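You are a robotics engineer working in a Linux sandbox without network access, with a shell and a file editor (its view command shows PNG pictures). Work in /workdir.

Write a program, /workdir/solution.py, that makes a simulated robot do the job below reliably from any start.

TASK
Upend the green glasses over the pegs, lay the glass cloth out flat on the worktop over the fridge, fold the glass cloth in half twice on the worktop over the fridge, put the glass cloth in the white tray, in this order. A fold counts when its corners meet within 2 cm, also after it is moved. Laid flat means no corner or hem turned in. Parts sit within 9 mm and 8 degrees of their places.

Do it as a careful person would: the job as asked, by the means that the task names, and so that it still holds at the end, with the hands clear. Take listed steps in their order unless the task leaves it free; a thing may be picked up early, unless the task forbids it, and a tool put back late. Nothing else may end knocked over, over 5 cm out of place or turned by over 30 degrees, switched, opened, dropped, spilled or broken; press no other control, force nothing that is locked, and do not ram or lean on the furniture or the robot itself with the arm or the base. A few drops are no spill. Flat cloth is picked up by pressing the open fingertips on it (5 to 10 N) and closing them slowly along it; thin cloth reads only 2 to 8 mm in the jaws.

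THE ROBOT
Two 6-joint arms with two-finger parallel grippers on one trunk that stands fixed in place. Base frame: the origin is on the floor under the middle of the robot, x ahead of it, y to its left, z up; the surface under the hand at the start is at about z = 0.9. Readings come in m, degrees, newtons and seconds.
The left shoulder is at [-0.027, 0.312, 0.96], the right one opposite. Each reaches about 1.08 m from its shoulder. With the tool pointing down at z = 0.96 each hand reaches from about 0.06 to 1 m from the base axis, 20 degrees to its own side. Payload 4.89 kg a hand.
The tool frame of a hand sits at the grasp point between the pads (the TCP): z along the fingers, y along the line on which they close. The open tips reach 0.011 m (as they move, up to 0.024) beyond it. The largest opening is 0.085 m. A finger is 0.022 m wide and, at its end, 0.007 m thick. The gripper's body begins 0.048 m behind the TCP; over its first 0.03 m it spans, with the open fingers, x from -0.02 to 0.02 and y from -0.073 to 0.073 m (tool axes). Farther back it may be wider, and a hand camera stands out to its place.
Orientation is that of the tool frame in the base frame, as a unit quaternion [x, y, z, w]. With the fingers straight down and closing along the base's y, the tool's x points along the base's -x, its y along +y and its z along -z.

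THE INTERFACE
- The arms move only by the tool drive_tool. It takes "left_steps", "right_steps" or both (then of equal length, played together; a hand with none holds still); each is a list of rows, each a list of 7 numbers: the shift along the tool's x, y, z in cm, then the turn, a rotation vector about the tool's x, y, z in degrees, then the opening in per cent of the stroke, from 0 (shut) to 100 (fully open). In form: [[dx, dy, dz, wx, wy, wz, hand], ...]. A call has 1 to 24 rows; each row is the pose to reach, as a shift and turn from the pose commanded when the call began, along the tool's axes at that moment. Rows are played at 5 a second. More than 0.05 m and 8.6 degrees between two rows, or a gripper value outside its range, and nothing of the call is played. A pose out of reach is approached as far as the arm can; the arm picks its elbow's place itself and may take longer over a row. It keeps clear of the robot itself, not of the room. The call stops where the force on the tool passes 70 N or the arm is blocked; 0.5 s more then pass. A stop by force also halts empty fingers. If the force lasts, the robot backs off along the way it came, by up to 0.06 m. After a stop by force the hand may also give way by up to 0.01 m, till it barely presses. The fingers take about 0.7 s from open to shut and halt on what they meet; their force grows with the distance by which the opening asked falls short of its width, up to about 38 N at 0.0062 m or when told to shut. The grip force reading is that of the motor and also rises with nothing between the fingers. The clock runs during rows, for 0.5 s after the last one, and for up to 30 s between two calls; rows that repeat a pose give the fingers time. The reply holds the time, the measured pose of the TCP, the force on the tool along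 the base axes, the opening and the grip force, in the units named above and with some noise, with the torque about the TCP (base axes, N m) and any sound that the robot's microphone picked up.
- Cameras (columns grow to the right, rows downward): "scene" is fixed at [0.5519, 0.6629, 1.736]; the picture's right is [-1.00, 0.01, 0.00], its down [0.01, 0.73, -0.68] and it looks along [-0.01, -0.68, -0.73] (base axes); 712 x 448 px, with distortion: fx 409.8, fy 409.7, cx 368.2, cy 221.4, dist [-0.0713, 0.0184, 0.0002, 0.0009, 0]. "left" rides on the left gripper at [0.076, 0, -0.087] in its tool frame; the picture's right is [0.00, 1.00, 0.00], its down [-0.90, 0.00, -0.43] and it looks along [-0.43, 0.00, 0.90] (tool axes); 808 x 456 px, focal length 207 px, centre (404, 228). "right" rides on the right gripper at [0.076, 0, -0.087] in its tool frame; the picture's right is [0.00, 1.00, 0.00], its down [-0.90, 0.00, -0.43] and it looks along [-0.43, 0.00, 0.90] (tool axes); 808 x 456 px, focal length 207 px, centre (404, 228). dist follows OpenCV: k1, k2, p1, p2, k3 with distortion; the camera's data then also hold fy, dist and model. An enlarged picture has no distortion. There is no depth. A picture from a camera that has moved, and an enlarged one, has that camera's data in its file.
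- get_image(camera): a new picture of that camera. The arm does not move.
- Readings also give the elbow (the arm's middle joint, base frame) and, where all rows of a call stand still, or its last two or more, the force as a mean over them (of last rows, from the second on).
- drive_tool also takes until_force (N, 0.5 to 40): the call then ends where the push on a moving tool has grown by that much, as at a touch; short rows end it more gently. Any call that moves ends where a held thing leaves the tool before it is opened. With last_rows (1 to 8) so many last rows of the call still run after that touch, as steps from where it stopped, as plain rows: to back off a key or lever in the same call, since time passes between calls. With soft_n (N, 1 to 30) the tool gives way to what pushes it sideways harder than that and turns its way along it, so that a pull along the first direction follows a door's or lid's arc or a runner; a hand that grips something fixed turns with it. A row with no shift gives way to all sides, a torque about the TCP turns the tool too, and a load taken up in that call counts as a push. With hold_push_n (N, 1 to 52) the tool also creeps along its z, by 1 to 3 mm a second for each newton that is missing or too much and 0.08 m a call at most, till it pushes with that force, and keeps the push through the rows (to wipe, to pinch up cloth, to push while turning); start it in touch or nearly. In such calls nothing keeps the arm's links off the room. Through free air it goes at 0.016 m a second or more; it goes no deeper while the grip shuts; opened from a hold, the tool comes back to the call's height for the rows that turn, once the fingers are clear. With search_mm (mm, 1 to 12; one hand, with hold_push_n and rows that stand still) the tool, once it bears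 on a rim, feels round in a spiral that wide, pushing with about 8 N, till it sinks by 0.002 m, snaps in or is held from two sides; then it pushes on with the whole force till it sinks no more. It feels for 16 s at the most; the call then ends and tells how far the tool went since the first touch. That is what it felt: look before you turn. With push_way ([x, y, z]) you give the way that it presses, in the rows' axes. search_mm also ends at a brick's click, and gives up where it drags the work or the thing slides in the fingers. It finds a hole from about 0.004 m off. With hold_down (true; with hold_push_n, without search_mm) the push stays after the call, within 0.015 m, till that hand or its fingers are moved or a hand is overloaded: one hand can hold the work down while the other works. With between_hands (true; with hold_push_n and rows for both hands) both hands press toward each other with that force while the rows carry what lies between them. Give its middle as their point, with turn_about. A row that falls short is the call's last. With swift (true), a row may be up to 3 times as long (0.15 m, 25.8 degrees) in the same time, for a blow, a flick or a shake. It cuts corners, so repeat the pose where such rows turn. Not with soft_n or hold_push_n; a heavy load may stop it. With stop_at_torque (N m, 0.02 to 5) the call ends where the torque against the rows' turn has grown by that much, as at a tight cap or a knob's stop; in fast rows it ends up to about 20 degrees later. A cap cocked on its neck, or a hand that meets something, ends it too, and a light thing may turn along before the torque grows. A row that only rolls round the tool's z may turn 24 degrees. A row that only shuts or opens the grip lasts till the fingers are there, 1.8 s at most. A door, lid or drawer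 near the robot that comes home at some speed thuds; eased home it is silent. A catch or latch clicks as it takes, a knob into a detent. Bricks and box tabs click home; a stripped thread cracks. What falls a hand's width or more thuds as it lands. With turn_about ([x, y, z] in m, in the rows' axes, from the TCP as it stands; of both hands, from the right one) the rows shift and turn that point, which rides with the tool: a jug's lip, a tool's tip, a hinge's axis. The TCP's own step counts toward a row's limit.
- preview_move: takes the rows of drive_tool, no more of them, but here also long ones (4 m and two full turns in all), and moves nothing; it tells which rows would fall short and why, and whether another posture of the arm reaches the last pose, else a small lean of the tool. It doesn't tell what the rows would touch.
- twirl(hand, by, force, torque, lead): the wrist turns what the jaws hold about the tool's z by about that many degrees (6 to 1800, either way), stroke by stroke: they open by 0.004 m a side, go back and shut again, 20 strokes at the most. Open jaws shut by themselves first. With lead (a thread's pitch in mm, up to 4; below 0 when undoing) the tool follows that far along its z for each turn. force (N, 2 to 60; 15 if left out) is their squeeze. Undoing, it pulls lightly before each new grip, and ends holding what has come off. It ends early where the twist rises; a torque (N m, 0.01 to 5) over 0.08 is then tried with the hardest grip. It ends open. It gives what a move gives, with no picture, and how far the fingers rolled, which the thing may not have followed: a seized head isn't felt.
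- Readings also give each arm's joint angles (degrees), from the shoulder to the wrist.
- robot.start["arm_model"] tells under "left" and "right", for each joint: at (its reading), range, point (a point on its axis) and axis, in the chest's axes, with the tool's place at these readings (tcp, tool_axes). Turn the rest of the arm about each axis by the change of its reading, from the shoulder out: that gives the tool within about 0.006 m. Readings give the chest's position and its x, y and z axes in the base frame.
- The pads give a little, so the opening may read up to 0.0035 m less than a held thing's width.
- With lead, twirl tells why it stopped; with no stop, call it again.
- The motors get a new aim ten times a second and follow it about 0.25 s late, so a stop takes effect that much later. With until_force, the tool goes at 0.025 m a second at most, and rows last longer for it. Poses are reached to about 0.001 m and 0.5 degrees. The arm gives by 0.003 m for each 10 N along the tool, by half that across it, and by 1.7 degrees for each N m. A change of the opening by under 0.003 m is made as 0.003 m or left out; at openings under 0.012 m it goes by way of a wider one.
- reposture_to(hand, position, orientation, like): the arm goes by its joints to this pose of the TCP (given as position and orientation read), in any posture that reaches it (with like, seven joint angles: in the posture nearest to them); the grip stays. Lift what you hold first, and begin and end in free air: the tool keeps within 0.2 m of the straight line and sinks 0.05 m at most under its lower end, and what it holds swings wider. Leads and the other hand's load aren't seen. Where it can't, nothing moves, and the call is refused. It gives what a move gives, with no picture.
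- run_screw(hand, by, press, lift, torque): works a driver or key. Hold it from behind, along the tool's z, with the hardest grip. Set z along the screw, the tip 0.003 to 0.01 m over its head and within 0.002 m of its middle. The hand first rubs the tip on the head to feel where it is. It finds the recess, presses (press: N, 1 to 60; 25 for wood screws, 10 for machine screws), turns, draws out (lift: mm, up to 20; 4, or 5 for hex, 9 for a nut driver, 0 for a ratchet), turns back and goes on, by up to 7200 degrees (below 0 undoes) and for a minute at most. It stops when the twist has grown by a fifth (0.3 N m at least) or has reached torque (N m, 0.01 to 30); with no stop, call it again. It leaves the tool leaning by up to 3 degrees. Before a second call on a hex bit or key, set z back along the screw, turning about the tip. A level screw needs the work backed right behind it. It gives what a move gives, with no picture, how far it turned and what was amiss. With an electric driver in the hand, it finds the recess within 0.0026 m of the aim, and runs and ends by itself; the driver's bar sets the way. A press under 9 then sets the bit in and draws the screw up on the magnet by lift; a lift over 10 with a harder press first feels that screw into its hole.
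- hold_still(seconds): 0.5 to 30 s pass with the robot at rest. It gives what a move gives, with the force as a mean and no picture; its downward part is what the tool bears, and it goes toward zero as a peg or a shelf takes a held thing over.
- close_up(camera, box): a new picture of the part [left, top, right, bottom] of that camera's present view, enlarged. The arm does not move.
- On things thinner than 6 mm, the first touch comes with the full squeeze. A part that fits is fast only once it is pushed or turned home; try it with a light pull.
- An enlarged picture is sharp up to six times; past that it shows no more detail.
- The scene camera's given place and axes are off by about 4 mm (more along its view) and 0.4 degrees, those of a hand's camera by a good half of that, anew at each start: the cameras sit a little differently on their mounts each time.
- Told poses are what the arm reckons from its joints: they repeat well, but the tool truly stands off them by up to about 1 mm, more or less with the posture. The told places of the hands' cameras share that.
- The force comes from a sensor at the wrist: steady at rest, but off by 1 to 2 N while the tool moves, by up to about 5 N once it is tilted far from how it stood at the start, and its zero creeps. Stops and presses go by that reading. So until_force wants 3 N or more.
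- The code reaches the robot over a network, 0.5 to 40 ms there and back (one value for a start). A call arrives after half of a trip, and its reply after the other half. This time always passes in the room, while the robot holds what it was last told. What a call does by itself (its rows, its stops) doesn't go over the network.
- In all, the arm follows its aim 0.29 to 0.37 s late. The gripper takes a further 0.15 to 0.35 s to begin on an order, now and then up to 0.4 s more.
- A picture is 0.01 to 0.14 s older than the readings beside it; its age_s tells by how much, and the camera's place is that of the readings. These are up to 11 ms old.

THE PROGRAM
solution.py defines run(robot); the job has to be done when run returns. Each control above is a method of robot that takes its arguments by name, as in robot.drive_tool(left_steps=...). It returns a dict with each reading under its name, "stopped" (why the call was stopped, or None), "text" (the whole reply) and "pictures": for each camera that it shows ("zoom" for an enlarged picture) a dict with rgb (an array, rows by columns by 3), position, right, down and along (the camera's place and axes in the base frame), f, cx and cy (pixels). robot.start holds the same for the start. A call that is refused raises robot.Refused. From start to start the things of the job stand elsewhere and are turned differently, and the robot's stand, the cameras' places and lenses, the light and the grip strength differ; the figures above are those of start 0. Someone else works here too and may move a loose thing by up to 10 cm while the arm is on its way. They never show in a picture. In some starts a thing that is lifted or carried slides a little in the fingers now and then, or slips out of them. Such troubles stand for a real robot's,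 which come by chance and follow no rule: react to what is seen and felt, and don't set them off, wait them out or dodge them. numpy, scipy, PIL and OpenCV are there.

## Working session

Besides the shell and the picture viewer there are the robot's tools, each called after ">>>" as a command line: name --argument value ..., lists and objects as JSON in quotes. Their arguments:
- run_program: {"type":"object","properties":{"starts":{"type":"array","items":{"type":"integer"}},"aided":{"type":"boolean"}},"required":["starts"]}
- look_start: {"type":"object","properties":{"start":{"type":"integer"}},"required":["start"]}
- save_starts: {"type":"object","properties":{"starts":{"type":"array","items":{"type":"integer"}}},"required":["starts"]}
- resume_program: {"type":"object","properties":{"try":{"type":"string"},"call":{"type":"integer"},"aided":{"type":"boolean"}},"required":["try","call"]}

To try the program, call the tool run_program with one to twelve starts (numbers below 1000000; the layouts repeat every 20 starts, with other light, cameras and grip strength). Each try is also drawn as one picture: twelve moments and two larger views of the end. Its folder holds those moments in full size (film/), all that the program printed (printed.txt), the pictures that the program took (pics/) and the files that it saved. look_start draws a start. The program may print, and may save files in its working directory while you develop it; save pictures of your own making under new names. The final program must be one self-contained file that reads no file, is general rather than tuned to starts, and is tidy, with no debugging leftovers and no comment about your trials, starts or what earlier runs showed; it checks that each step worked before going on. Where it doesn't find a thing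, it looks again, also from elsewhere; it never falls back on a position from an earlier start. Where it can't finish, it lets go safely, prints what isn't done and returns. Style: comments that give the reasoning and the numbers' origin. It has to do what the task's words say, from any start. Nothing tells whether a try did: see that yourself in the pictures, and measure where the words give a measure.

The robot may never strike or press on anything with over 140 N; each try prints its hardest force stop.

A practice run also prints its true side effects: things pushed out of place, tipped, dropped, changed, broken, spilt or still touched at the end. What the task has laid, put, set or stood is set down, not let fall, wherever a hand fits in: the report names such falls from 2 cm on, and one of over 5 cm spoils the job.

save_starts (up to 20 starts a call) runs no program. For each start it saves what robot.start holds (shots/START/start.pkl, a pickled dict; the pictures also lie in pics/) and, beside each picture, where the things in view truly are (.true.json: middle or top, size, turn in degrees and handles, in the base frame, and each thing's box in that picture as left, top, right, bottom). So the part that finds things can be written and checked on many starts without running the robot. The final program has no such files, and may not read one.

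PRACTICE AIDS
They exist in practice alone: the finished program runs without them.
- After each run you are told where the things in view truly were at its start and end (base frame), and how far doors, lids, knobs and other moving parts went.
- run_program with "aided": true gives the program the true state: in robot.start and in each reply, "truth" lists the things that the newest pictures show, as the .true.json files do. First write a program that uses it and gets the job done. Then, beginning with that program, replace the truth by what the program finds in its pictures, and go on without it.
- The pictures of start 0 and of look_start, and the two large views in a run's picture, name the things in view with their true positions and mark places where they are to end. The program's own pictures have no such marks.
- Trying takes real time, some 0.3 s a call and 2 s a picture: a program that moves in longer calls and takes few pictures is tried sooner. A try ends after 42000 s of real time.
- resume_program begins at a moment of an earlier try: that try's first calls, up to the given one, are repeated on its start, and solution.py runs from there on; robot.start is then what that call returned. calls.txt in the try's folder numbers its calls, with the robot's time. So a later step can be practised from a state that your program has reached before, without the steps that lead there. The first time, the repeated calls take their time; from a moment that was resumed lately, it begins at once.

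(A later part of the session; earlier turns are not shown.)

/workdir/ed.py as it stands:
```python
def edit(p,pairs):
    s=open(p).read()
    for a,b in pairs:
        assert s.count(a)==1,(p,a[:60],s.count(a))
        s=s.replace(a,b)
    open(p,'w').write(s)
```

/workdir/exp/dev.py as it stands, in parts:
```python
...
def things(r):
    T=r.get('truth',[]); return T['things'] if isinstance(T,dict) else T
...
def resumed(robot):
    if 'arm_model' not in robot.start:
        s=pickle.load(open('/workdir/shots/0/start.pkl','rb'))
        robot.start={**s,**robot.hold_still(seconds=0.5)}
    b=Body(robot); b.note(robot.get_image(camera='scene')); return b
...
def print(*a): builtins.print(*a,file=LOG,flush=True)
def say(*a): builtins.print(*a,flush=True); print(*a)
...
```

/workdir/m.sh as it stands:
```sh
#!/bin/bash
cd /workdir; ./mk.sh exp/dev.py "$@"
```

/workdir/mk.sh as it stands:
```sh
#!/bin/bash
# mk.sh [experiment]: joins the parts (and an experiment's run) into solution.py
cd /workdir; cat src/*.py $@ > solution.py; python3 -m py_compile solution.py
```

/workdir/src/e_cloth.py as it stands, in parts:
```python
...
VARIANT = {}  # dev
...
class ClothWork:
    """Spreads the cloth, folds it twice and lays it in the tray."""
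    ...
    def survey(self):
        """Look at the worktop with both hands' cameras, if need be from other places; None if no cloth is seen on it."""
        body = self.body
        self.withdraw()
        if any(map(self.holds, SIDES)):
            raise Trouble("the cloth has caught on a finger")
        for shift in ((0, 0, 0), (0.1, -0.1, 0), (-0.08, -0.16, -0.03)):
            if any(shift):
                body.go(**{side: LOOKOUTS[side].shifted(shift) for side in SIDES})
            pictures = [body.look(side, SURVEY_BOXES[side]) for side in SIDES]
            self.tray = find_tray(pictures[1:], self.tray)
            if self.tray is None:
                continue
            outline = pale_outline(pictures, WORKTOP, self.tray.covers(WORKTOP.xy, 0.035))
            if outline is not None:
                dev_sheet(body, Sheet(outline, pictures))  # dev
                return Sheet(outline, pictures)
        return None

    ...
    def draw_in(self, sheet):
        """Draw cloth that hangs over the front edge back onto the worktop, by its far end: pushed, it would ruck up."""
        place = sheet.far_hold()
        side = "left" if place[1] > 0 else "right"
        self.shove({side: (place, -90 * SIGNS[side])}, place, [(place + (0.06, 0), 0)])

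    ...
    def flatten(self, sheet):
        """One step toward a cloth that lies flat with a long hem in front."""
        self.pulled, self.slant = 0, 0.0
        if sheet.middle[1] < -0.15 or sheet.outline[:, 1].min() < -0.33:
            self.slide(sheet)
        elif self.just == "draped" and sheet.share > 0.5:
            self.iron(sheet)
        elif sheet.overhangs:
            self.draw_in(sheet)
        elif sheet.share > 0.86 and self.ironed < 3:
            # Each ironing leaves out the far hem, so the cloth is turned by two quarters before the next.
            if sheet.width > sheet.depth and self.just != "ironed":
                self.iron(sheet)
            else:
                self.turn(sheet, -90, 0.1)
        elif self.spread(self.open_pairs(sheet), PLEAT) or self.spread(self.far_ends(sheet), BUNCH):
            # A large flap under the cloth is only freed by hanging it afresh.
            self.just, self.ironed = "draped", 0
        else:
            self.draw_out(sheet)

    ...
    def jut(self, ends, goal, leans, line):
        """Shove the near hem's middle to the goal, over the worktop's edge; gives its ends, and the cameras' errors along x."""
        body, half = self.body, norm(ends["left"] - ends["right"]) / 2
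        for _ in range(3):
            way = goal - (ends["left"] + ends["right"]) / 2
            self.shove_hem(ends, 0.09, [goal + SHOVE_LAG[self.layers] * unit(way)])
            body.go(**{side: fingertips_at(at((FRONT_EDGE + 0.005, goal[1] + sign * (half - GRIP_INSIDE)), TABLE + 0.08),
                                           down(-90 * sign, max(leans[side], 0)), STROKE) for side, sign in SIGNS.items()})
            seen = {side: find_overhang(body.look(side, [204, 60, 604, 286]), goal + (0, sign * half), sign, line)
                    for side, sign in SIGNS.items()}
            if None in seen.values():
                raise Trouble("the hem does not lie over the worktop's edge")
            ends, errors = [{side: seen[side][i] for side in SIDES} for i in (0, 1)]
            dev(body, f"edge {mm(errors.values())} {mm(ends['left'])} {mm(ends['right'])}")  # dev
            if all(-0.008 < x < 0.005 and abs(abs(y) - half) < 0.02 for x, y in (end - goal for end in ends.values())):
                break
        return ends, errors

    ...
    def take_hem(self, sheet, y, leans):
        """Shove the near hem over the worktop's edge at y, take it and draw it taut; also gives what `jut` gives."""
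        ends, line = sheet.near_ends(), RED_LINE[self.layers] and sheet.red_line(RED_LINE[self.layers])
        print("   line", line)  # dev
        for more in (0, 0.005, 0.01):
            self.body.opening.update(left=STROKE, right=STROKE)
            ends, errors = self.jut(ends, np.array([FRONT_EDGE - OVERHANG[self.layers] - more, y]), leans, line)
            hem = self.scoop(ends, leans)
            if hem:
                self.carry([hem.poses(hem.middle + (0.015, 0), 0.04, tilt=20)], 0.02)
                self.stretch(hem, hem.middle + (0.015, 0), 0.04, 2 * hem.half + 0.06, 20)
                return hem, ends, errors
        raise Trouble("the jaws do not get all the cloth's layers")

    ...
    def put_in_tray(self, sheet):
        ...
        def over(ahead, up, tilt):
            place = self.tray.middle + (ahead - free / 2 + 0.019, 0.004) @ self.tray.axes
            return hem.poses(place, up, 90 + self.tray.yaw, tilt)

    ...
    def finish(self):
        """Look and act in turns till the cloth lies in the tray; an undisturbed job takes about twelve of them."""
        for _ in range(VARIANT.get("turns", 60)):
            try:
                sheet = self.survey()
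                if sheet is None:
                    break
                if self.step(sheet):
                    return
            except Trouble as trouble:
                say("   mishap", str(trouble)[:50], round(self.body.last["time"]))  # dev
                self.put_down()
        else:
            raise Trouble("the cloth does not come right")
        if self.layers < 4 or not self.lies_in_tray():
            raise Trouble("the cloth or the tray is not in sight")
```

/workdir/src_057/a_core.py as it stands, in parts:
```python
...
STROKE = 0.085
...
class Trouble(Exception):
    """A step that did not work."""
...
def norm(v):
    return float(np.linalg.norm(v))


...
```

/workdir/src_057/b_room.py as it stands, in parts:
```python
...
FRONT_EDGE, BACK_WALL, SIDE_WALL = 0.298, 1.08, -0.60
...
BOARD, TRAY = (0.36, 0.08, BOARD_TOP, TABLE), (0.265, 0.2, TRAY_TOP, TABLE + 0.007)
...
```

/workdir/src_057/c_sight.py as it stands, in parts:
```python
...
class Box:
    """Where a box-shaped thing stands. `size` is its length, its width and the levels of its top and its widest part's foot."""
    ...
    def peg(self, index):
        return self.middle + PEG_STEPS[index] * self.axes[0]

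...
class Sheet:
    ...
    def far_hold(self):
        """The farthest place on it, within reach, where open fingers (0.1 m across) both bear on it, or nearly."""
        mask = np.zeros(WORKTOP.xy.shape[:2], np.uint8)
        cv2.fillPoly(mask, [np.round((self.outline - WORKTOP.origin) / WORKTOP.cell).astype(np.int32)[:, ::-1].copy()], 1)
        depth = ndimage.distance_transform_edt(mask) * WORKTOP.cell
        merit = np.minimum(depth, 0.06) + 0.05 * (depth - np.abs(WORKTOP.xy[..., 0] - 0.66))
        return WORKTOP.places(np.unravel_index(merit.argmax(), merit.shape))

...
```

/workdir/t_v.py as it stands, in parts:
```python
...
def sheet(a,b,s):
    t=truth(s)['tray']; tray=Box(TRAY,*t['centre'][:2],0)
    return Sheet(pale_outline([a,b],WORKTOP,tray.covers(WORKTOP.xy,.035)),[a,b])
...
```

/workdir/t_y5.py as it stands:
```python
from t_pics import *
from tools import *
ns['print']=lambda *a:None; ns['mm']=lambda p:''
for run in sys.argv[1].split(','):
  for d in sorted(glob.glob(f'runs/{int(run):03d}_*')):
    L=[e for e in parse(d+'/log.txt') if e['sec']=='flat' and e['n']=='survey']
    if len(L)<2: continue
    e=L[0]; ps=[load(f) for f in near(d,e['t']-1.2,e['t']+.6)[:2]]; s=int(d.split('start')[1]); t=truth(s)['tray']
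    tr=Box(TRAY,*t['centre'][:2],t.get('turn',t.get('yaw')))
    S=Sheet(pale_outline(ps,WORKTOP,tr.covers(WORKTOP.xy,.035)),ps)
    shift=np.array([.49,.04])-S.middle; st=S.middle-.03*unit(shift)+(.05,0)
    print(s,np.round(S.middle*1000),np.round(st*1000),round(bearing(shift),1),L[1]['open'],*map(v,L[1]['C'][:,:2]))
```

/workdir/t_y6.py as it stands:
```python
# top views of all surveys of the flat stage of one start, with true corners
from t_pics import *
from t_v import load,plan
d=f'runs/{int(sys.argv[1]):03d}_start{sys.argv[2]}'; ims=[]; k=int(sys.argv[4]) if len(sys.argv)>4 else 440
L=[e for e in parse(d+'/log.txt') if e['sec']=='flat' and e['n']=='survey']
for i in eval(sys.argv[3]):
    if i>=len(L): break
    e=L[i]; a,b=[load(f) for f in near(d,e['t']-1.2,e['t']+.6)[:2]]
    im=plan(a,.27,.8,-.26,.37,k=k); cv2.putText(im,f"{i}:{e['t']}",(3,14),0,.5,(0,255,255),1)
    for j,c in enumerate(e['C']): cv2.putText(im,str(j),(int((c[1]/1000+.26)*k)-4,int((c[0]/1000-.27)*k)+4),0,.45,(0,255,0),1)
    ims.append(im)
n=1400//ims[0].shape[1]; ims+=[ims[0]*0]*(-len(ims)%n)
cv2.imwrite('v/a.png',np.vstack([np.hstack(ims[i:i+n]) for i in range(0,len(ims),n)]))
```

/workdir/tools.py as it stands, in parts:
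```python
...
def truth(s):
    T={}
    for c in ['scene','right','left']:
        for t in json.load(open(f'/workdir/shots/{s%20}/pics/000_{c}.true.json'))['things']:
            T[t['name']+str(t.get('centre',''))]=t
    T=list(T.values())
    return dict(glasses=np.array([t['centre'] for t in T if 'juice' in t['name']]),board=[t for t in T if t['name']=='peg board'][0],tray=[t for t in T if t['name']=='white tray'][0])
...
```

```bash
cd /workdir && python - <<'E'
from ed import edit
edit('src/e_cloth.py',[
('elif self.just == "draped" and sheet.share > 0.5:','elif self.just == "draped" and sheet.share > 0.5 and min(sheet.sides) > 0.12:'),
("""        body = self.body
        body.opening.update(dict.fromkeys(presses, STROKE))
""","""        body = self.body
        if min(xy[0] for xy, _ in presses.values()) < FRONT_EDGE + 0.05:
            raise Trouble("a finger would miss the worktop")
        body.opening.update(dict.fromkeys(presses, STROKE))
"""),
("""        place = sheet.far_hold()
""","""        place = np.maximum(sheet.far_hold(), (FRONT_EDGE + 0.055, SIDE_WALL))
"""),
("""                say("   mishap", str(trouble)[:50], round(self.body.last["time"]))  # dev
""","""                say("   mishap", str(trouble)[:50], round(self.body.last["time"]))  # dev
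                self.just = None
"""),
])
E
cat > t_z8.py <<'E'
# final glass offsets from their pegs
from tools import *
import os
A=[]
for run in (54,55,56,58):
  for d in sorted(glob.glob(f'runs/{run:03d}_*')):
    s=int(d.split('start')[1]); L=[json.loads(l) for l in open(d+'/truth.jsonl')]
    T=L[-1]['things']; b=[t for t in T if t['name']=='peg board']
    if not b: continue
    b=b[0]; bx=Box(BOARD,*b['centre'][:2],b['turn'] if 'turn' in b else b['yaw']); row=[]
    for t in T:
        if 'juice' in t['name'] and t['centre'][2]>.98:
            j=int(np.argmin([norm(bx.peg(j)-t['centre'][:2]) for j in range(5)])); e=(t['centre'][:2]-bx.peg(j))*1000; row.append((s,j,*e,norm(e),t['tilt']))
    A+=row; row=np.array(row)
    if len(row): print(s,len(row),row[:,2:4].mean(0).round(1),row[:,4].max().round(1),row[:,5].min())
A=np.array(A); print(A[:,2:4].mean(0),A[:,2:4].std(0),np.percentile(A[:,4],[50,90,99,100]))
for j in range(5): print(j,A[A[:,1]==j,2:4].mean(0).round(1),A[A[:,1]==j,2:4].std(0).round(1))
E
python t_z8.py; tail -1 runs/058_start112/truth.jsonl | cut -c1-900
```

```text
72 5 [-3.4 -0.4] 4.5 180.0
73 5 [-2.  -2.4] 5.8 180.0
74 5 [-1.  0.] 1.9 180.0
75 5 [-3.2 -3.8] 6.2 180.0
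76 5 [-2.   1.6] 5.3 180.0
77 5 [-2.  -0.2] 3.3 180.0
78 5 [-1.   0.6] 4.6 180.0
79 5 [-1. -1.] 3.4 180.0
80 5 [ 2.  -1.8] 5.4 180.0
81 5 [-0.8  0.2] 2.6 180.0
82 5 [-5.  0.] 5.5 180.0
83 5 [ 4.2 -0.8] 6.2 180.0
84 5 [-2.   0.6] 4.1 180.0
85 5 [-3.8 -0.8] 5.2 180.0
86 5 [ 3.2 -3.2] 6.3 180.0
87 5 [-2.8 -1.4] 4.6 180.0
88 4 [-2.9 -1. ] 4.6 180.0
89 5 [-5.  -0.8] 5.6 180.0
90 5 [-1.6  3.2] 4.9 180.0
91 5 [-2.   1.2] 3.2 180.0
96 5 [-0.  6.] 6.6 180.0
97 5 [-1.2 -4.4] 6.1 180.0
98 5 [ 1.4 -1.2] 3.2 180.0
99 5 [ 4.  -0.4] 5.1 180.0
100 5 [-1.  -0.4] 2.8 180.0
101 5 [ 1.4 -1.6] 4.8 180.0
102 5 [2.6 0. ] 5.1 180.0
103 5 [ 0.  -5.2] 6.0 180.0
104 5 [-1.   2.8] 5.0 180.0
105 5 [ 4.6 -2.8] 6.3 180.0
106 5 [-1.  -0.4] 4.5 180.0
107 5 [-0.6  0. ] 4.6 180.0
108 5 [-2.8 -1. ] 5.3 180.0
109 5 [-4.2  0. ] 4.6 180.0
110 5 [-0.6  1.6] 2.6 180.0
112 5 [-2.6 -3.8] 5.3 180.0
113 5 [ 2.6 -1.6] 5.0 180.0
114 5 [-1.2  0. ] 3.0 180.0
115 5 [-2.  -0.6] 5.4 180.0
116 5 [-2.   0.6] 4.8 180.0
117 5 [-0.4  0.2] 2.0 180.0
118 5 [-1.8  0. ] 3.7 180.0
119 5 [ 0.8 -5.4] 6.1 180.0
120 5 [ 0.  -5.2] 6.3 180.0
121 5 [ 1.2 -0.2] 2.3 180.0
122 5 [ 4.4 -0.8] 6.0 180.0
123 5 [-3.2 -0.4] 7.4 180.0
[-0.72987082 -0.72997308] [2.74828329 2.40304042] [3.29241346 5.51733592 6.28344296 7.39995703]
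0 [-0.3 -0.6] [2.9 2.3]
1 [-0.6 -0.5] [2.6 2.4]
2 [-0.5 -1. ] [2.5 2.4]
3 [-1.1 -0.7] [2.4 2.3]
4 [-1.2 -0.8] [3.2 2.6]
{"n": "survey", "t": 319.1, "things": [{"name": "peg board", "centre": [0.829, -0.344, 0.947], "size": [0.36, 0.08, 0.095], "yaw": -73.0, "tilt": 0, "foot_top_z": [0.9, 0.995]}, {"name": "green juice glass", "centre": [0.786, -0.215, 0.986], "size": [0.048, 0.048, 0.14], "yaw": -77.0, "tilt": 180, "foot_top_z": [0.916, 1.056]}, {"name": "green juice glass", "centre": [0.828, -0.349, 0.986], "size": [0.048, 0.048, 0.14], "yaw": -54.0, "tilt": 180, "foot_top_z": [0.916, 1.056]}, {"name": "green juice glass", "centre": [0.847, -0.414, 0.986], "size": [0.048, 0.048, 0.14], "yaw": -148.0, "tilt": 180, "foot_top_z": [0.916, 1.056]}, {"name": "green juice glass", "centre": [0.867, -0.482, 0.986], "size": [0.048, 0.048, 0.14], "yaw": 173.0, "tilt": 180, "foot_top_z": [0.916, 1.056]}, {"name": "green juice glass", "centre": [0.804, -0.279, 0.986], "size": [0.048, 0.048, 0.14], "yaw": 124.0, "tilt
```

```bash
cd /workdir && for r in 055 056 058; do for d in runs/${r}_*; do echo -n "${d#runs/} "; grep -h ' edge \|^== ' $d/log.txt | sed 's/ L(.*//; s/^[0-9]* edge ([-0-9,]*)//; s/== flat//; s/== /|/' | tr -d '\n'; echo; done; done
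```

```text
055_start84 |fold1 (285,232) (282,-203)|fold2 (286,135) (278,-14) (280,138) (275,-11)|tray (275,32) (275,-135)
055_start85 |fold1 (282,235) (281,-198)|fold2 (283,137) (278,-12)|tray (275,24) (275,-141)
055_start86 |fold1 (279,232) (282,-193)|fold2 (284,137) (279,-9) (281,134) (277,-13)|tray (275,22) (275,-132)
055_start87 |fold1 (273,229) (273,-201) (279,232) (278,-201)|fold2 (277,131) (272,-19)|tray (275,25) (275,-144)
055_start88 
055_start89 |fold1 (278,230) (278,-199)|fold2 (280,134) (273,-12)|tray (275,22) (275,-135)
055_start90 |fold1 (280,229) (284,-200)|fold2 (282,132) (279,-13)|tray (275,18) (275,-137)
055_start91 |fold1 (280,230) (282,-202)|fold2 (280,132) (276,-17)|tray (275,17) (275,-139)
055_start96 |fold1 (285,235) (286,-195)|fold2 (286,138) (280,-10) (281,135) (278,-12)|tray (275,24) (275,-138)
055_start97 |fold1 (281,232) (282,-201)|fold2 (282,136) (278,-13)|tray (275,21) (275,-136)
055_start98 |fold1 (282,233) (281,-201)|fold2 (279,135) (275,-10)|tray (275,24) (275,-134)
055_start99 |fold1 (286,229) (282,-198)|fold2 (288,142) (279,-11) (283,137) (278,-13)|tray (275,20) (275,-135)
056_start100 
056_start101 |fold1 (289,238) (288,-197) (285,234) (283,-201)|fold2 (287,146) (284,-8) (280,139) (278,-17)|tray (275,17) (275,-148)
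056_start102 |fold1 (280,230) (282,-195)|fold2 (276,140) (275,-12)|tray (275,16) (275,-128)
056_start103 
056_start104 |fold1 (276,228) (276,-197)|fold2 (276,139) (276,-7)|tray (275,12) (275,-134)
056_start105 |fold1 (286,233) (284,-194)|fold2 (282,141) (283,-7)|tray (275,19) (275,-132)
056_start106 
056_start107 |fold1 (282,235) (284,-195)|fold2 (280,143) (280,-12)|tray (275,14) (275,-135)
056_start108 |fold1 (285,236) (284,-199)|fold2 (284,146) (280,-10)|tray (275,23) (275,-130)
056_start109 |fold1 (280,232) (286,-199)|fold2 (282,142) (280,-10)|tray (275,17) (275,-131)
056_start110 |fold1 (277,229) (273,-200) (280,230) (278,-199)
056_start111 
058_start112 |fold1 (280,230) (280,-201)|fold2 (278,140) (273,-14)|tray (275,16) (275,-143)
058_start113 |fold1 (278,228) (278,-197)|fold2 (277,137) (279,-12)|tray (275,15) (275,-135)
058_start114 |fold1 (277,229) (277,-203)|fold2 (277,139) (274,-17)|tray (275,20) (275,-138)
058_start115 |fold1 (276,231) (276,-198)|fold2 (277,140) (276,-12)|tray (275,19) (275,-135)
058_start116 |fold1 (276,227) (279,-198)|fold2 (277,136) (278,-13)|tray (275,18) (275,-137)
058_start117 |fold1 (278,234) (276,-200)|fold2 (278,139) (277,-19)|tray (275,20) (275,-142)
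058_start118 |fold1 (278,231) (278,-198)|fold2 (275,134) (270,-16) (282,138) (278,-12)|tray (275,28) (275,-131)
058_start119 |fold1 (276,228) (279,-197)|fold2 (274,139) (276,-12)|tray (275,20) (275,-137)
058_start120 |fold1 (280,232) (280,-196)|fold2 (282,139) (275,-14)|tray (275,24) (275,-133)
058_start121 |fold1 (277,225) (277,-201)
058_start122 |fold1 (282,232) (282,-197)|fold2 (274,131) (276,-22)|tray (275,27) (275,-133)
058_start123 |fold1 (276,226) (278,-200)|fold2 (279,133) (276,-19)|tray (275,16) (275,-140)
```

```bash
cd /workdir && python - <<'E'
from ed import edit
edit('src/e_cloth.py',[("if all(-0.008 < x < 0.005 and","if all(-0.012 < x < 0.005 and"),("for more in (0, 0.005, 0.01):","for more in (0, 0.004, 0.008):"),
("(ahead - free / 2 + 0.019, 0.004) @","(ahead - free / 2 + 0.019, 0.008) @")])
E
sed -i 's/st=S.middle-.03\*unit/st=S.middle-(.036 if int(run)>56 else .03)*unit/' t_y5.py; python t_y5.py 55,58
```

```text
84 [ 475. -270.] [ 523. -300.] 87.2 0.47 (432,-298) (638,-142) (638,-44) (367,-155)
85 [ 476. -269.] [ 525. -299.] 87.4 0.46 (426,-302) (638,-139) (635,-49) (368,-159)
86 [ 477. -267.] [ 526. -297.] 87.6 0.47 (434,-306) (638,-132) (634,-27) (368,-169)
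87 [ 477. -266.] [ 525. -295.] 87.5 0.47 (431,-303) (635,-132) (635,-26) (375,-169)
89 [ 474. -271.] [ 523. -301.] 87.1 0.47 (437,-296) (637,-136) (637,-39) (367,-154)
90 [ 472. -264.] [ 520. -294.] 86.6 0.56 (392,-380) (678,-80) (608,-14) (348,-229)
91 [ 476. -271.] [ 524. -301.] 87.4 0.46 (428,-305) (637,-142) (634,-46) (369,-164)
96 [ 472. -276.] [ 521. -306.] 86.8 0.47 (416,-300) (640,-138) (636,-46) (363,-153)
97 [ 475. -273.] [ 523. -303.] 87.2 0.49 (428,-310) (639,-138) (633,-21) (369,-172)
98 [ 477. -270.] [ 525. -300.] 87.6 0.48 (434,-308) (638,-136) (632,-34) (360,-165)
99 [ 475. -272.] [ 524. -302.] 87.3 0.48 (431,-307) (640,-135) (632,-36) (367,-165)
112 [ 476. -265.] [ 524. -301.] 87.4 0.49 (442,-310) (642,-137) (632,-14) (369,-173)
113 [ 476. -271.] [ 524. -306.] 87.4 0.44 (441,-302) (626,-150) (634,-51) (372,-171)
114 [ 476. -269.] [ 524. -305.] 87.4 0.48 (424,-307) (642,-135) (634,-36) (368,-166)
115 [ 475. -268.] [ 523. -304.] 87.2 0.46 (428,-299) (638,-145) (639,-53) (367,-156)
116 [ 475. -271.] [ 523. -307.] 87.2 0.44 (445,-302) (624,-151) (633,-47) (375,-171)
117 [ 475. -271.] [ 523. -306.] 87.1 0.46 (431,-309) (635,-142) (633,-48) (368,-172)
118 [ 478. -269.] [ 526. -305.] 87.7 0.43 (418,-295) (588,-201) (633,-80) (356,-154)
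119 [ 475. -271.] [ 523. -306.] 87.2 0.45 (443,-297) (628,-144) (633,-40) (375,-165)
120 [ 477. -270.] [ 525. -306.] 87.5 0.44 (444,-299) (626,-147) (635,-42) (375,-167)
121 [ 477. -267.] [ 526. -303.] 87.6 0.48 (424,-302) (641,-133) (634,-32) (370,-162)
122 [ 477. -269.] [ 525. -305.] 87.5 0.45 (423,-295) (609,-204) (642,-84) (363,-156)
123 [ 475. -268.] [ 523. -304.] 87.2 0.47 (428,-305) (638,-144) (637,-49) (364,-161)
```

```bash
cd /workdir && cat > exp/e43.py <<'E'
def run(robot):
    VARIANT.update(turns=VT)
    b=resumed(robot); T=things(b.last); t=[t for t in T if t['name']=='white tray'][0]
    posts=[(*t['centre'][:2],1.056) for t in T if 'juice' in t['name']]
    W=ClothWork(b,Box(TRAY,*t['centre'][:2],t['yaw']),posts); print('== flat')
    try: W.finish(); say('done')
    except Exception as e:
        say('TROUBLE',repr(e)[:100],round(b.last['time'])); print(traceback.format_exc()[-900:]); print(b.last['text'][:300])
VT=30
E
./m.sh exp/e43.py; awk '$2>330 && $2<345' runs/058_start118/calls.txt;  awk '$2>337 && $2<346' runs/058_start122/calls.txt
```

```text
172 331.2 s drive_tool
173 335.2 s drive_tool
174 335.2 s close_up
175 335.2 s close_up
176 335.6 s get_image
177 336.0 s preview_move
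178 340.9 s drive_tool
179 340.9 s get_image
180 341.0 s get_image
181 342.3 s drive_tool
182 342.3 s get_image
183 342.3 s get_image
184 343.9 s drive_tool
172 338.0 s drive_tool
173 342.0 s drive_tool
174 342.0 s close_up
175 342.0 s close_up
176 342.4 s get_image
177 342.7 s preview_move
```

>>> resume_program --try "058_start118" --call 173 --aided true

```text
start 118: the program ran to its end; ended at 805 s after 296 calls; force stops 0; side effects: none; picture: runs/059_start118/film.png
truly, at the start (base frame, m): peg board middle [0.769, -0.329, 0.947], turned -91.0 degrees; green juice glass middle [0.58, -0.124, 0.97], turned -59.0 degrees; green juice glass middle [0.683, -0.271, 0.97], turned -103.0 degrees; green juice glass middle [0.687, -0.349, 0.97], turned -93.0 degrees; green juice glass middle [0.677, -0.435, 0.97], turned -100.0 degrees; green juice glass middle [0.681, -0.549, 0.97], turned -73.0 degrees; glass cloth middle [0.473, -0.271, 0.916], its own corners [[0.364, -0.347, 0.901], [0.594, -0.361, 0.903], [0.588, -0.199, 0.901], [0.357, -0.215, 0.901]], 28% lying open; worktop over the fridge top [0.57, 0.06, 0.9], turned -90.0 degrees; cloth tray top [0.482, -0.49, 0.904], turned 2.0 degrees; white tray middle [0.482, -0.49, 0.915], turned 2.0 degrees
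truly, at the end (base frame, m): peg board middle [0.769, -0.329, 0.947], turned -91.0 degrees; green juice glass middle [0.766, -0.4, 0.986], turned -41.0 degrees; green juice glass middle [0.769, -0.257, 0.986], turned -167.0 degrees; green juice glass middle [0.767, -0.329, 0.986], turned -157.0 degrees; green juice glass middle [0.771, -0.191, 0.986], turned -111.0 degrees; green juice glass middle [0.763, -0.468, 0.986], turned 124.0 degrees; glass cloth middle [0.485, -0.487, 0.909], its own corners [[0.383, -0.413, 0.916], [0.383, -0.416, 0.905], [0.378, -0.415, 0.906], [0.376, -0.42, 0.908]], 25% lying open; worktop over the fridge top [0.57, 0.06, 0.9], turned -90.0 degrees; cloth tray top [0.482, -0.49, 0.904], turned 2.0 degrees; white tray middle [0.482, -0.49, 0.915], turned 2.0 degrees; small wine glass middle [0.62, 0.495, 0.976], turned -90.0 degrees
truly, parts that move: kitchen scale tare button slides from 0 (shut) to 2 (open) mm: -0 at the start, -0 to -0 on the way, -0 at the end; fridge wall switch turns from 0 (shut) to 14 (open) degrees: -0 at the start, -0 to -0 on the way, -0 at the end; kettle switch turns from 0 (shut) to 14 (open) degrees: 0 at the start, 0 to 0 on the way, 0 at the end
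done
```

>>> resume_program --try "058_start122" --call 173 --aided true

```text
start 122: the program ran to its end; ended at 1265 s after 511 calls; force stops 0; side effects: none; picture: runs/060_start122/film.png
truly, at the start (base frame, m): peg board middle [0.879, -0.278, 0.947], turned -88.0 degrees; green juice glass middle [0.625, -0.199, 0.97], turned -111.0 degrees; green juice glass middle [0.644, -0.282, 0.97], turned -70.0 degrees; green juice glass middle [0.738, -0.367, 0.97], turned -104.0 degrees; green juice glass middle [0.681, -0.446, 0.97], turned -92.0 degrees; green juice glass middle [0.687, -0.52, 0.97], turned -72.0 degrees; glass cloth middle [0.473, -0.271, 0.916], its own corners [[0.364, -0.347, 0.901], [0.594, -0.361, 0.903], [0.588, -0.199, 0.901], [0.357, -0.215, 0.901]], 28% lying open; worktop over the fridge top [0.57, 0.06, 0.9], turned -90.0 degrees; cloth tray top [0.485, -0.486, 0.904], turned 4.0 degrees; white tray middle [0.485, -0.486, 0.915], turned 4.0 degrees
truly, at the end (base frame, m): peg board middle [0.879, -0.278, 0.947], turned -88.0 degrees; green juice glass middle [0.884, -0.351, 0.986], turned -139.0 degrees; green juice glass middle [0.889, -0.418, 0.986], turned -169.0 degrees; green juice glass middle [0.883, -0.281, 0.986], turned -136.0 degrees; green juice glass middle [0.88, -0.139, 0.986], turned -158.0 degrees; green juice glass middle [0.881, -0.205, 0.986], turned -97.0 degrees; glass cloth middle [0.529, 0.084, 0.902], its own corners [[0.671, -0.152, 0.901], [0.658, 0.242, 0.902], [0.394, 0.31, 0.901], [0.368, -0.106, 0.901]], 97% lying open; worktop over the fridge top [0.57, 0.06, 0.9], turned -90.0 degrees; cloth tray top [0.485, -0.486, 0.904], turned 4.0 degrees; teaspoon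 middle [0.65, 0.415, 0.907], turned -4.0 degrees; kitchen scale tare button middle [0.864, 0.205, 0.919], slid to -0.0 (shut 0.0, open 0.002); small wine glass middle [0.62, 0.495, 0.976], turned -90.0 degrees; kitchen scale middle [0.95, 0.26, 0.909], turned -90.0 degrees; coaster middle [0.765, 0.53, 0.903], turned -82.0 degrees; kettle switch middle [0.834, 0.492, 0.938], turned to 0.0 degrees (shut 0.0, open 14.0); white tray middle [0.485, -0.486, 0.915], turned 4.0 degrees
truly, parts that move: kitchen scale tare button slides from 0 (shut) to 2 (open) mm: -0 at the start, -0 to -0 on the way, -0 at the end; fridge wall switch turns from 0 (shut) to 14 (open) degrees: -0 at the start, -0 to -0 on the way, -0 at the end; kettle switch turns from 0 (shut) to 14 (open) degrees: 0 at the start, 0 to 0 on the way, 0 at the end; top right counter drawer slides from 0 (shut) to 655 (open) mm: 0 at the start, 0 to 0 on the way, 0 at the end
   mishap stopped in row 6 (left hand): the held thing left  437
   mishap the cloth has caught on a finger 797
   mishap the cloth is not in the fingers 904
TROUBLE Trouble('the cloth does not come right') 1265
```

```bash
cd /workdir; sed -n '/== flat/,/== fold2/p' runs/059_start118/log.txt | grep -v 'shoved' | cut -c1-170 | sed 's/L(5[67][0-9],2[01][0-9],33[0-9])w0.0 R(5[56][0-9],-2[23][0-9],3[12][0-9])w0.0//' | head -70
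```

```text
== flat
   S 0.405 (172,301,123,265) (420,-288)84L94 (589,-198)123S84 (331,-141)-11S60
337 survey  T 0.43 (418,-295,1) (588,-201,3) (633,-80,1) (356,-154,1) D 304 237
   option False (0, 180) 30 0.047
   tip (589,-198) (588,-200)
   tip (420,-288) (417,-294)
350 pinched L(566,-165,2)w2.6 R(422,-250,0)w0.0 T 0.41 (421,-261,1) (574,-180,1) (636,-79,1) (357,-154,1) D 282 219
   tip (417,-294) (415,-291)
364 pinched L(566,-165,2)w2.6 R(420,-243,0)w1.9 T 0.41 (418,-256,1) (574,-180,1) (636,-79,1) (357,-155,1) D 281 218
   span 0.343 [ 0.1 -2.2 -0.3] [-0.5  2.1  0.6]
379 hang L(499,234,360)w2.6 R(501,-114,359)w1.9 T 0.14 (490,-148,338) (509,244,347) (475,263,102) (488,-162,121) D 474 465
386 laid L(352,233,8)w2.6 R(351,-112,9)w1.9 T 0.75 (333,-142,4) (364,245,2) (570,267,1) (545,-173,1) D 473 456
   S 0.72 (406,220,430,251) (534,-169)121L89 (571,260)-137S88
393 survey  T 0.76 (322,-135,4) (365,247,2) (571,266,1) (534,-173,1) D 472 453
   dent 7 -23
   S 0.926 (386,300,420,315) (368,-166)52S48 (668,-150)128L89 (668,271)-136S72
414 survey  T 0.99 (364,-167,3) (386,235,29) (669,277,1) (670,-156,1) D 539 484
   dent 11 -30
   S 0.897 (287,431,288,400) (327,-47)39L89 (759,-44)135S59
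430 survey  T 0.96 (302,238,4) (708,231,29) (760,-46,1) (322,-50,1) D 539 478
   S 0.897 (435,304,395,282) (393,-119)40S42 (404,317)-54L33
447 survey  T 0.94 (687,329,4) (666,-78,29) (390,-122,1) (401,316,1) D 540 476
   dent 22 -28
   S 0.904 (424,306,400,285) (356,-171)42S77 (382,252)-57L89
472 survey  T 0.97 (667,260,5) (637,-145,29) (352,-176,1) (380,258,1) D 538 479
   dent 23 -27
   S 0.891 (298,412,271,427) (316,252)-45S89
490 survey  T 0.96 (761,-46,5) (354,-29,29) (313,252,1) (749,234,1) D 538 475
   S 0.881 (395,270,424,309) (665,-114)128L90 (688,309)-139S57
507 survey  T 0.94 (391,-129,5) (410,279,29) (690,317,1) (665,-119,1) D 537 474
   dent 31 -36
   S 0.93 (390,299,424,312) (367,-167)49S41 (667,-152)130L89 (668,272)-136S64
529 survey  T 0.98 (364,-169,3) (389,235,28) (669,278,1) (669,-157,1) D 541 482
   dent 10 -30
   option False (0, 0) 90 0.039
   tip (668,272) (668,277)
   tip (667,-152) (664,-156)
548 pinched L(638,247,2)w1.9 R(638,-123,-0)w2.6 T 0.96 (369,-165,3) (398,236,28) (645,258,0) (653,-137,1) D 505 453
   span 0.364 [ 0.1 -2.  -0.5] [-0.4  2.4  0.1]
553 hang L(502,246,357)w1.9 R(502,-124,358)w2.6 T 0.18 (452,-177,114) (470,235,99) (506,262,348) (510,-129,338) D 500 437
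560 laid L(350,244,9)w1.9 R(349,-122,8)w2.6 T 0.78 (552,-186,1) (574,234,1) (352,259,2) (366,-135,3) D 488 424
   S 0.751 (432,233,403,271)
568 survey  T 0.79 (553,-186,2) (574,234,1) (363,275,3) (370,-146,3) D 499 431
   dent 13 -29
   S 0.952 (426,303,426,303) (374,-131)48S53 (678,-138)126L66 (661,291)-123S32 (359,296)-44L74
590 survey  T 1.0 (679,-137,1) (661,294,5) (356,294,2) (371,-135,1) D 539 518
   dent 7 -17
   curl (-10,-8,-4,-7)
   S 0.948 (429,302,427,305) (376,-135)48S64 (677,-137)127L70 (666,294)-129S38 (362,295)-43L61
605 survey  T 1.0 (678,-136,1) (665,298,5) (359,293,2) (372,-139,1) D 535 526
   dent 6 -14
   S 0.945 (431,299,429,303) (377,-136)49S54 (678,-137)128L70 (666,295)-129S40 (362,294)-42L70
621 survey  T 1.0 (678,-136,1) (665,299,5) (359,293,2) (374,-139,1) D 535 526
   dent 7 -14
== fold1
   line 0.038000000000000006
   over 0.26 0.27 0
   over 0.18 0.26 -2
635 edge (1,-1) (276,231) (278,-197) L(303,210,80)w85.1 R(303,-178,79)w85.1 T 0.97 (587,-205,1) (585,228,5) (283,228,-9) (284,-201,-7) D 529 524
646 scooped L(295,210,6)w1.9 R(296,-175,7)w1.9 T 0.97 (581,-209,1) (582,226,5) (283,226,22) (282,-192,26) D 528 515
   span 0.398 [ 2.7 -4.   0.5] [-1.4  2.5  1.2]
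651 drawn L(263,217,67)w1.9 R(261,-181,69)w1.6 T 0.9 (525,-209,1) (528,219,5) (261,233,85) (259,-198,92) D 522 504
   tip (510,232) (529,218)
   tip (510,-198) (522,-207)
   aside 7 -1
654 apex L(377,217,136)w1.9 R(376,-181,139)w1.6 T 0.54 (525,-209,1) (528,219,5) (376,234,154) (376,-199,162) D 492 472
658 down L(504,213,11)w1.9 R(501,-186,11)w1.6 T 0.51 (526,-209,1) (529,221,5) (514,230,21) (517,-203,29) G 30 24 all 440
663 released L(508,252,107)w24.0 R(504,-224,108)w23.7 T 0.52 (527,-209,1) (528,221,5) (525,228,4) (525,-204,8) G 9 8 all 437
   S 0.481 (434,152,433,152) (374,-207)50S75 (525,-211)124L65 (527,229)-131S90 (375,232)-48L89
667 survey  T 0.52 (527,-209,1) (528,221,5) (525,228,4) (525,-204,8) G 9 8 all 437
```

```bash
cd /workdir && sed -n '/== flat/,$p' runs/060_start122/log.txt | grep -v 'shoved\|dent\|  tip' | cut -c1-150 | sed 's/L(5[67][0-9],2[01][0-9],33[0-9])w0.0 R(5[56][0-9],-2[23][0-9],3[12][0-9])w0.0//; s/^\(   S [0-9.]* ([0-9,]*)\).*/\1/' | head -130; python t_y6.py 60 122 "range(0,30)" 360
```

```text
== flat
   S 0.424 (175,206,221,270)
344 survey  T 0.45 (423,-295,1) (609,-204,3) (642,-84,1) (363,-156,1) D 304 251
   option False (0, 180) 27 0.05
362 pinched L(580,-173,1)w2.9 R(429,-253,2)w2.4 T 0.44 (425,-265,1) (591,-188,1) (647,-80,1) (363,-156,1) D 289 230
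   span 0.364 [-0.3 -0.1 -0.7] [ 0.  -0.1  0.6]
378 hang L(499,245,360)w2.9 R(500,-125,360)w0.4 T 0.17 (524,322,14) (508,247,344) (438,314,144) (489,296,1) D 156 347
385 laid L(352,240,8)w2.9 R(349,-121,8)w0.4 T 0.34 (631,149,1) (367,245,4) (442,325,1) (462,279,1) D 258 101
   S 0.319 (250,341,49,234)
392 survey  T 0.34 (631,149,1) (380,256,2) (441,325,1) (462,279,1) D 259 85
   option False (0, 180) 121 0.032
404 pinched L(467,324,2)w3.6 R(550,190,9)w4.0 T 0.28 (610,145,1) (393,264,3) (441,321,1) (465,278,1) D 244 73
   span 0.144 [-0.9 -8.5  0.2] [ 0.7  7.7 -0.4]
411 hang L(500,136,358)w3.2 R(501,-13,357)w4.0 T 0.15 (511,-61,293) (419,98,289) (483,149,351) (510,-32,201) D 220 181
419 laid L(351,178,9)w3.2 R(352,25,11)w4.0 T 0.2 (430,-32,17) (324,141,2) (335,188,2) (484,0,8) G 63 48 all 240
   S 0.201 (179,167,225,82)
428 survey L(571,213,336)w0.0 R(561,-232,330)w0.0 T 0.24 (426,-31,12) (322,142,1) (346,192,4) (486,4,7) G 70 56 all 237
   mishap stopped in row 6 (left hand): the held thing left  437
   S 0.234 (150,182,99,275)
444 survey L(568,211,335)w0.0 R(560,-232,330)w0.0 T 0.27 (467,-40,3) (321,139,2) (343,177,3) (525,-12,7) G 65 44 all 262
   S 0.263 (148,228,163,220)
459 survey L(567,208,334)w0.0 R(560,-232,330)w0.0 T 0.29 (528,-44,3) (326,130,2) (365,162,5) (583,-16,8) G 62 51 all 296
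   option True (0, 0) 122 0.084
474 pinched L(384,162,4)w4.0 R(493,-25,3)w2.9 T 0.25 (519,-47,22) (328,145,2) (375,165,14) (583,-40,8) G 66 52 all 315
   span 0.26 [-0.5 -2.5 -0.4] [0.3 1.8 0. ]
484 hang L(500,194,357)w3.6 R(500,-73,357)w2.9 T 0.17 (536,-102,368) (498,194,243) (494,188,367) (533,-138,308) D 293 340
491 laid L(351,231,8)w4.0 R(350,-30,9)w2.9 T 0.25 (363,-72,23) (415,228,35) (345,226,18) (402,-99,4) G 51 72 all 330
   S 0.245 (324,47,340,95)
501 survey  T 0.28 (371,-71,26) (443,218,8) (351,240,10) (404,-98,4) G 48 95 all 342
   S 0.256 (340,136,286,94)
516 survey  T 0.28 (436,-79,18) (443,225,9) (351,238,10) (456,-96,4) G 30 93 all 350
   option False (0, 0) 97 0.096
534 pinched L(419,213,1)w5.3 R(453,-68,1)w2.4 T 0.24 (451,-66,43) (448,226,3) (361,235,13) (456,-89,22) G 32 88 all 338
   span 0.38 [-0.9 -1.8 -0.2] [ 0.2  1.7 -0.1]
545 hang L(499,253,356)w5.3 R(498,-133,357)w2.4 T 0.19 (497,-129,398) (499,283,355) (466,143,346) (497,-154,378) D 279 438
552 laid L(352,251,8)w4.8 R(349,-129,9)w2.4 T 0.24 (348,-126,51) (351,281,7) (345,148,1) (348,-151,30) D 279 433
   S 0.242 (422,141,393,15)
561 survey  T 0.27 (328,-125,28) (365,280,1) (345,148,1) (323,-145,11) D 275 427
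   option True (0, 0) 102 0.096
581 pinched L(362,256,-0)w7.2 R(434,-81,2)w5.3 T 0.24 (357,-129,16) (373,277,1) (348,155,3) (335,-144,4) D 284 423
   span 0.382 [-1.  -1.4 -1.1] [-0.1  1.9  0.6]
588 hang L(499,254,358)w4.3 R(498,-134,357)w4.8 T 0.17 (480,-129,280) (502,271,355) (475,147,345) (529,-134,253) D 284 419
595 laid L(351,251,8)w4.3 R(349,-132,9)w4.8 T 0.29 (373,-139,1) (354,268,5) (317,147,6) (419,-155,9) D 291 428
   S 0.3 (388,108,422,27)
602 survey  T 0.34 (377,-140,2) (355,266,1) (315,149,1) (416,-155,3) D 296 425
   S 0.332 (369,157,409,16)
617 survey  T 0.36 (391,-142,3) (367,255,1) (346,141,17) (475,-152,1) D 287 421
   option False (0, 180) 80 0.044
633 pinched L(484,44,2)w5.3 R(460,-113,1)w2.4 T 0.35 (392,-144,2) (367,255,1) (350,139,17) (466,-131,1) D 286 398
   span 0.185 [-1.1 -2.5 -1.1] [0.2 1.8 0. ]
640 hang L(501,155,356)w2.9 R(502,-36,357)w2.4 T 0.14 (481,-72,140) (478,225,107) (469,163,227) (504,-44,336) D 251 354
647 laid L(350,193,10)w2.9 R(350,7,8)w2.4 T 0.46 (522,-39,1) (487,268,1) (418,196,1) (360,-12,3) D 257 307
   S 0.45 (279,209,327,192)
654 survey  T 0.48 (522,-39,1) (487,268,1) (418,196,1) (361,-16,3) D 257 311
   S 0.454 (260,212,335,204)
668 survey  T 0.47 (585,-33,1) (487,268,1) (435,191,1) (425,-23,3) D 270 298
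   option False (0, 0) 101 0.096
686 pinched L(511,269,0)w4.0 R(565,-14,1)w3.6 T 0.42 (581,-30,10) (497,258,1) (436,189,1) (444,-24,3) D 263 287
   span 0.305 [-0.8 -2.1 -0.3] [0.1 1.3 0.4]
693 hang L(500,216,356)w3.6 R(500,-95,357)w3.6 T 0.13 (500,-115,364) (506,200,345) (539,134,169) (459,-75,103) D 319 369
700 laid L(350,213,9)w3.6 R(350,-92,9)w3.6 T 0.46 (348,-112,16) (360,197,3) (496,156,38) (508,-71,1) D 307 306
   S 0.469 (329,216,305,177)
707 survey  T 0.49 (348,-115,20) (364,192,11) (497,155,36) (508,-71,1) D 309 300
   option False (0, 180) 65 0.063
722 pinched L(483,196,4)w7.2 R(373,-78,1)w2.4 T 0.43 (356,-102,1) (373,194,14) (472,174,24) (491,-68,1) D 300 288
   span 0.335 [-0.8 -1.7 -1.1] [0.1 1.3 0.1]
730 hang L(502,230,356)w3.2 R(501,-111,356)w2.4 T 0.2 (513,-139,368) (420,143,231) (507,197,390) (505,-33,180) D 337 202
736 laid L(351,229,9)w3.2 R(350,-107,9)w2.4 T 0.39 (360,-132,22) (421,157,1) (359,192,38) (533,-15,6) D 324 205
   S 0.366 (389,256,196,156)
745 survey  T 0.4 (315,-144,32) (418,158,1) (345,193,32) (531,-11,6) D 338 203
   S 0.382 (367,271,329,56)
758 survey  T 0.41 (365,-150,30) (446,156,1) (387,184,37) (587,-11,6) D 335 219
   option False (0, 0) 132 0.096
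774 pinched L(377,201,6)w6.5 R(548,-1,1)w5.6 T 0.4 (380,-148,31) (449,162,1) (384,196,58) (565,-3,1) D 345 202
   span 0.263 [-0.9 -3.6 -1. ] [0.2 3.5 0.4]
779 hang L(500,195,358)w4.0 R(499,-74,359)w2.4 T 0.2 (422,-96,119) (446,197,203) (503,185,411) (512,-81,341) D 413 317
786 laid L(350,233,10)w4.0 R(350,-36,7)w2.4 T 0.41 (483,-68,1) (431,207,9) (353,223,62) (366,-49,8) D 325 264
   mishap the cloth has caught on a finger 797
   S 0.233 (319,62,343,73)
820 survey  T 0.26 (574,82,5) (444,132,2) (485,300,41) (490,-57,5) D 238 195
   option True (0, 0) 85 0.096
839 pinched L(512,283,0)w7.6 R(490,-27,2)w4.3 T 0.22 (575,83,5) (442,131,2) (495,270,40) (502,-62,4) D 206 202
   span 0.322 [-0.2 -3.  -1.5] [-0.2  1.9  0. ]
845 hang L(499,224,358)w4.0 R(500,-104,358)w4.0 T 0.12 (531,-137,139) (478,187,174) (497,202,397) (498,-138,345) D 427 368
851 laid L(351,220,8)w4.0 R(350,-101,8)w4.0 T 0.6 (557,-163,1) (525,182,10) (350,198,47) (363,-135,9) D 419 356
   S 0.619 (356,225,364,255)
859 survey  T 0.65 (558,-163,2) (525,182,10) (297,196,1) (375,-134,26) D 444 350
   S 0.789 (353,302,367,297)
881 survey  T 0.82 (668,-122,1) (619,226,9) (360,244,1) (364,-111,1) D 478 423
   option False (0, 180) -3 0.064
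898 pinched L(636,-90,1)w7.6 R(396,-78,2)w2.9 T 0.76 (650,-106,1) (622,212,5) (366,246,1) (381,-94,1) D 452 390
   mishap the cloth is not in the fingers 904
   S 0.365 (371,38,346,178)
923 survey  T 0.38 (451,-34,5) (529,23,1) (391,-47,1) (505,-284,10) D 62 308
   option False (0, 0) 102 0.077
941 pinched L(422,33,2)w3.6 R(485,-295,0)w4.0 T 0.31 (447,-36,8) (501,23,1) (387,-45,1) (483,-288,11) D 61 312
   span 0.367 [-0.1 -2.3 -1.3] [0.3 1.6 0.5]
948 hang L(501,246,357)w2.4 R(499,-127,357)w4.0 T 0.17 (476,122,293) (492,239,249) (510,184,261) (500,-120,368) D 78 378
954 laid L(350,245,8)w2.4 R(351,-124,8)w4.0 T 0.36 (364,121,1) (452,250,1) (439,185,3) (351,-117,19) D 99 381
   S 0.372 (390,18,413,177)
962 survey  T 0.39 (361,111,1) (452,244,1) (442,172,2) (359,-119,8) D 101 375
   S 0.385 (383,20,410,177)
976 survey  T 0.4 (404,118,1) (511,242,1) (501,169,1) (377,-102,1) D 110 369
   option False (0, 0) 83 0.07
992 pinched L(404,227,1)w6.5 R(362,-109,0)w4.0 T 0.35 (408,131,1) (498,237,1) (506,176,1) (364,-95,0) D 108 358
   span 0.364 [-0.6 -1.  -1.2] [ 0.8 -0.2  0.5]
999 hang L(503,245,355)w3.2 R(500,-126,358)w4.0 T 0.19 (469,137,305) (520,193,293) (537,204,292) (503,-112,349) D 96 311
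1006 laid L(351,242,8)w3.2 R(350,-122,9)w4.0 T 0.31 (367,135,1) (424,202,12) (436,203,9) (355,-108,1) D 97 318
   S 0.314 (400,9,387,161)
1014 survey  T 0.33 (365,132,1) (426,201,11) (438,202,7) (357,-102,1) D 101 311
   option False (0, 0) 69 0.067
1036 pinched L(470,209,3)w4.3 R(348,-109,0)w4.0 T 0.3 (365,132,1) (447,193,6) (450,192,8) (348,-104,0) D 104 313
   span 0.388 [-0.4 -2.6 -0.8] [0.8 1.1 0.7]
1044 hang L(502,257,357)w4.0 R(500,-137,358)w3.6 T 0.2 (452,31,216) (512,238,333) (456,93,139) (500,-132,358) D 99 371
1050 laid L(348,255,9)w4.0 R(350,-135,9)w3.6 T 0.34 (440,28,1) (371,241,18) (534,84,5) (350,-130,8) D 109 372
   S 0.341 (371,76,291,272)
1058 survey  T 0.36 (443,21,1) (376,232,14) (533,81,6) (354,-123,1) D 108 356
   S 0.358 (331,107,305,283)
1072 survey  T 0.38 (481,18,1) (417,236,14) (588,78,5) (378,-110,1) D 123 348
   option False (180, 0) 48 0.083
1102 pinched L(559,83,1)w3.6 R(376,-118,0)w4.3 T 0.34 (484,21,1) (435,230,14) (585,77,11) (374,-115,0) D 116 351
   span 0.311 [-0.3 -1.6 -1.1] [0.4 0.3 1.2]
1110 hang L(499,219,356)w3.6 R(500,-98,357)w4.0 T 0.15 (458,-97,159) (486,180,132) (500,245,366) (495,-97,350) D 402 353
1116 laid L(352,217,7)w3.6 R(350,-97,9)w4.0 T 0.56 (481,-98,6) (558,184,1) (352,243,17) (345,-95,5) D 365 351
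   S 0.6 (328,209,331,251)
1124 survey  T 0.63 (481,-98,6) (557,183,1) (367,232,15) (331,-73,23) D 349 342
   S 0.836 (376,285,403,286)
1148 survey L(567,210,329)w0.0 R(559,-231,321)w0.0 T 0.87 (751,-124,1) (756,262,1) (485,306,3) (475,-43,7) D 506 415
   option True (180, 180) 169 0.051
1164 pinched L(504,-40,2)w2.4 R(735,-85,2)w5.6 T 0.85 (740,-102,1) (757,262,1) (485,306,3) (486,-29,1) D 481 398Traceback (most recent call last):
  File "/workdir/t_y6.py", line 8, in <module>
    e=L[i]; a,b=[load(f) for f in near(d,e['t']-1.2,e['t']+.6)[:2]]
            ^^^
ValueError: not enough values to unpack (expected 2, got 0)
```

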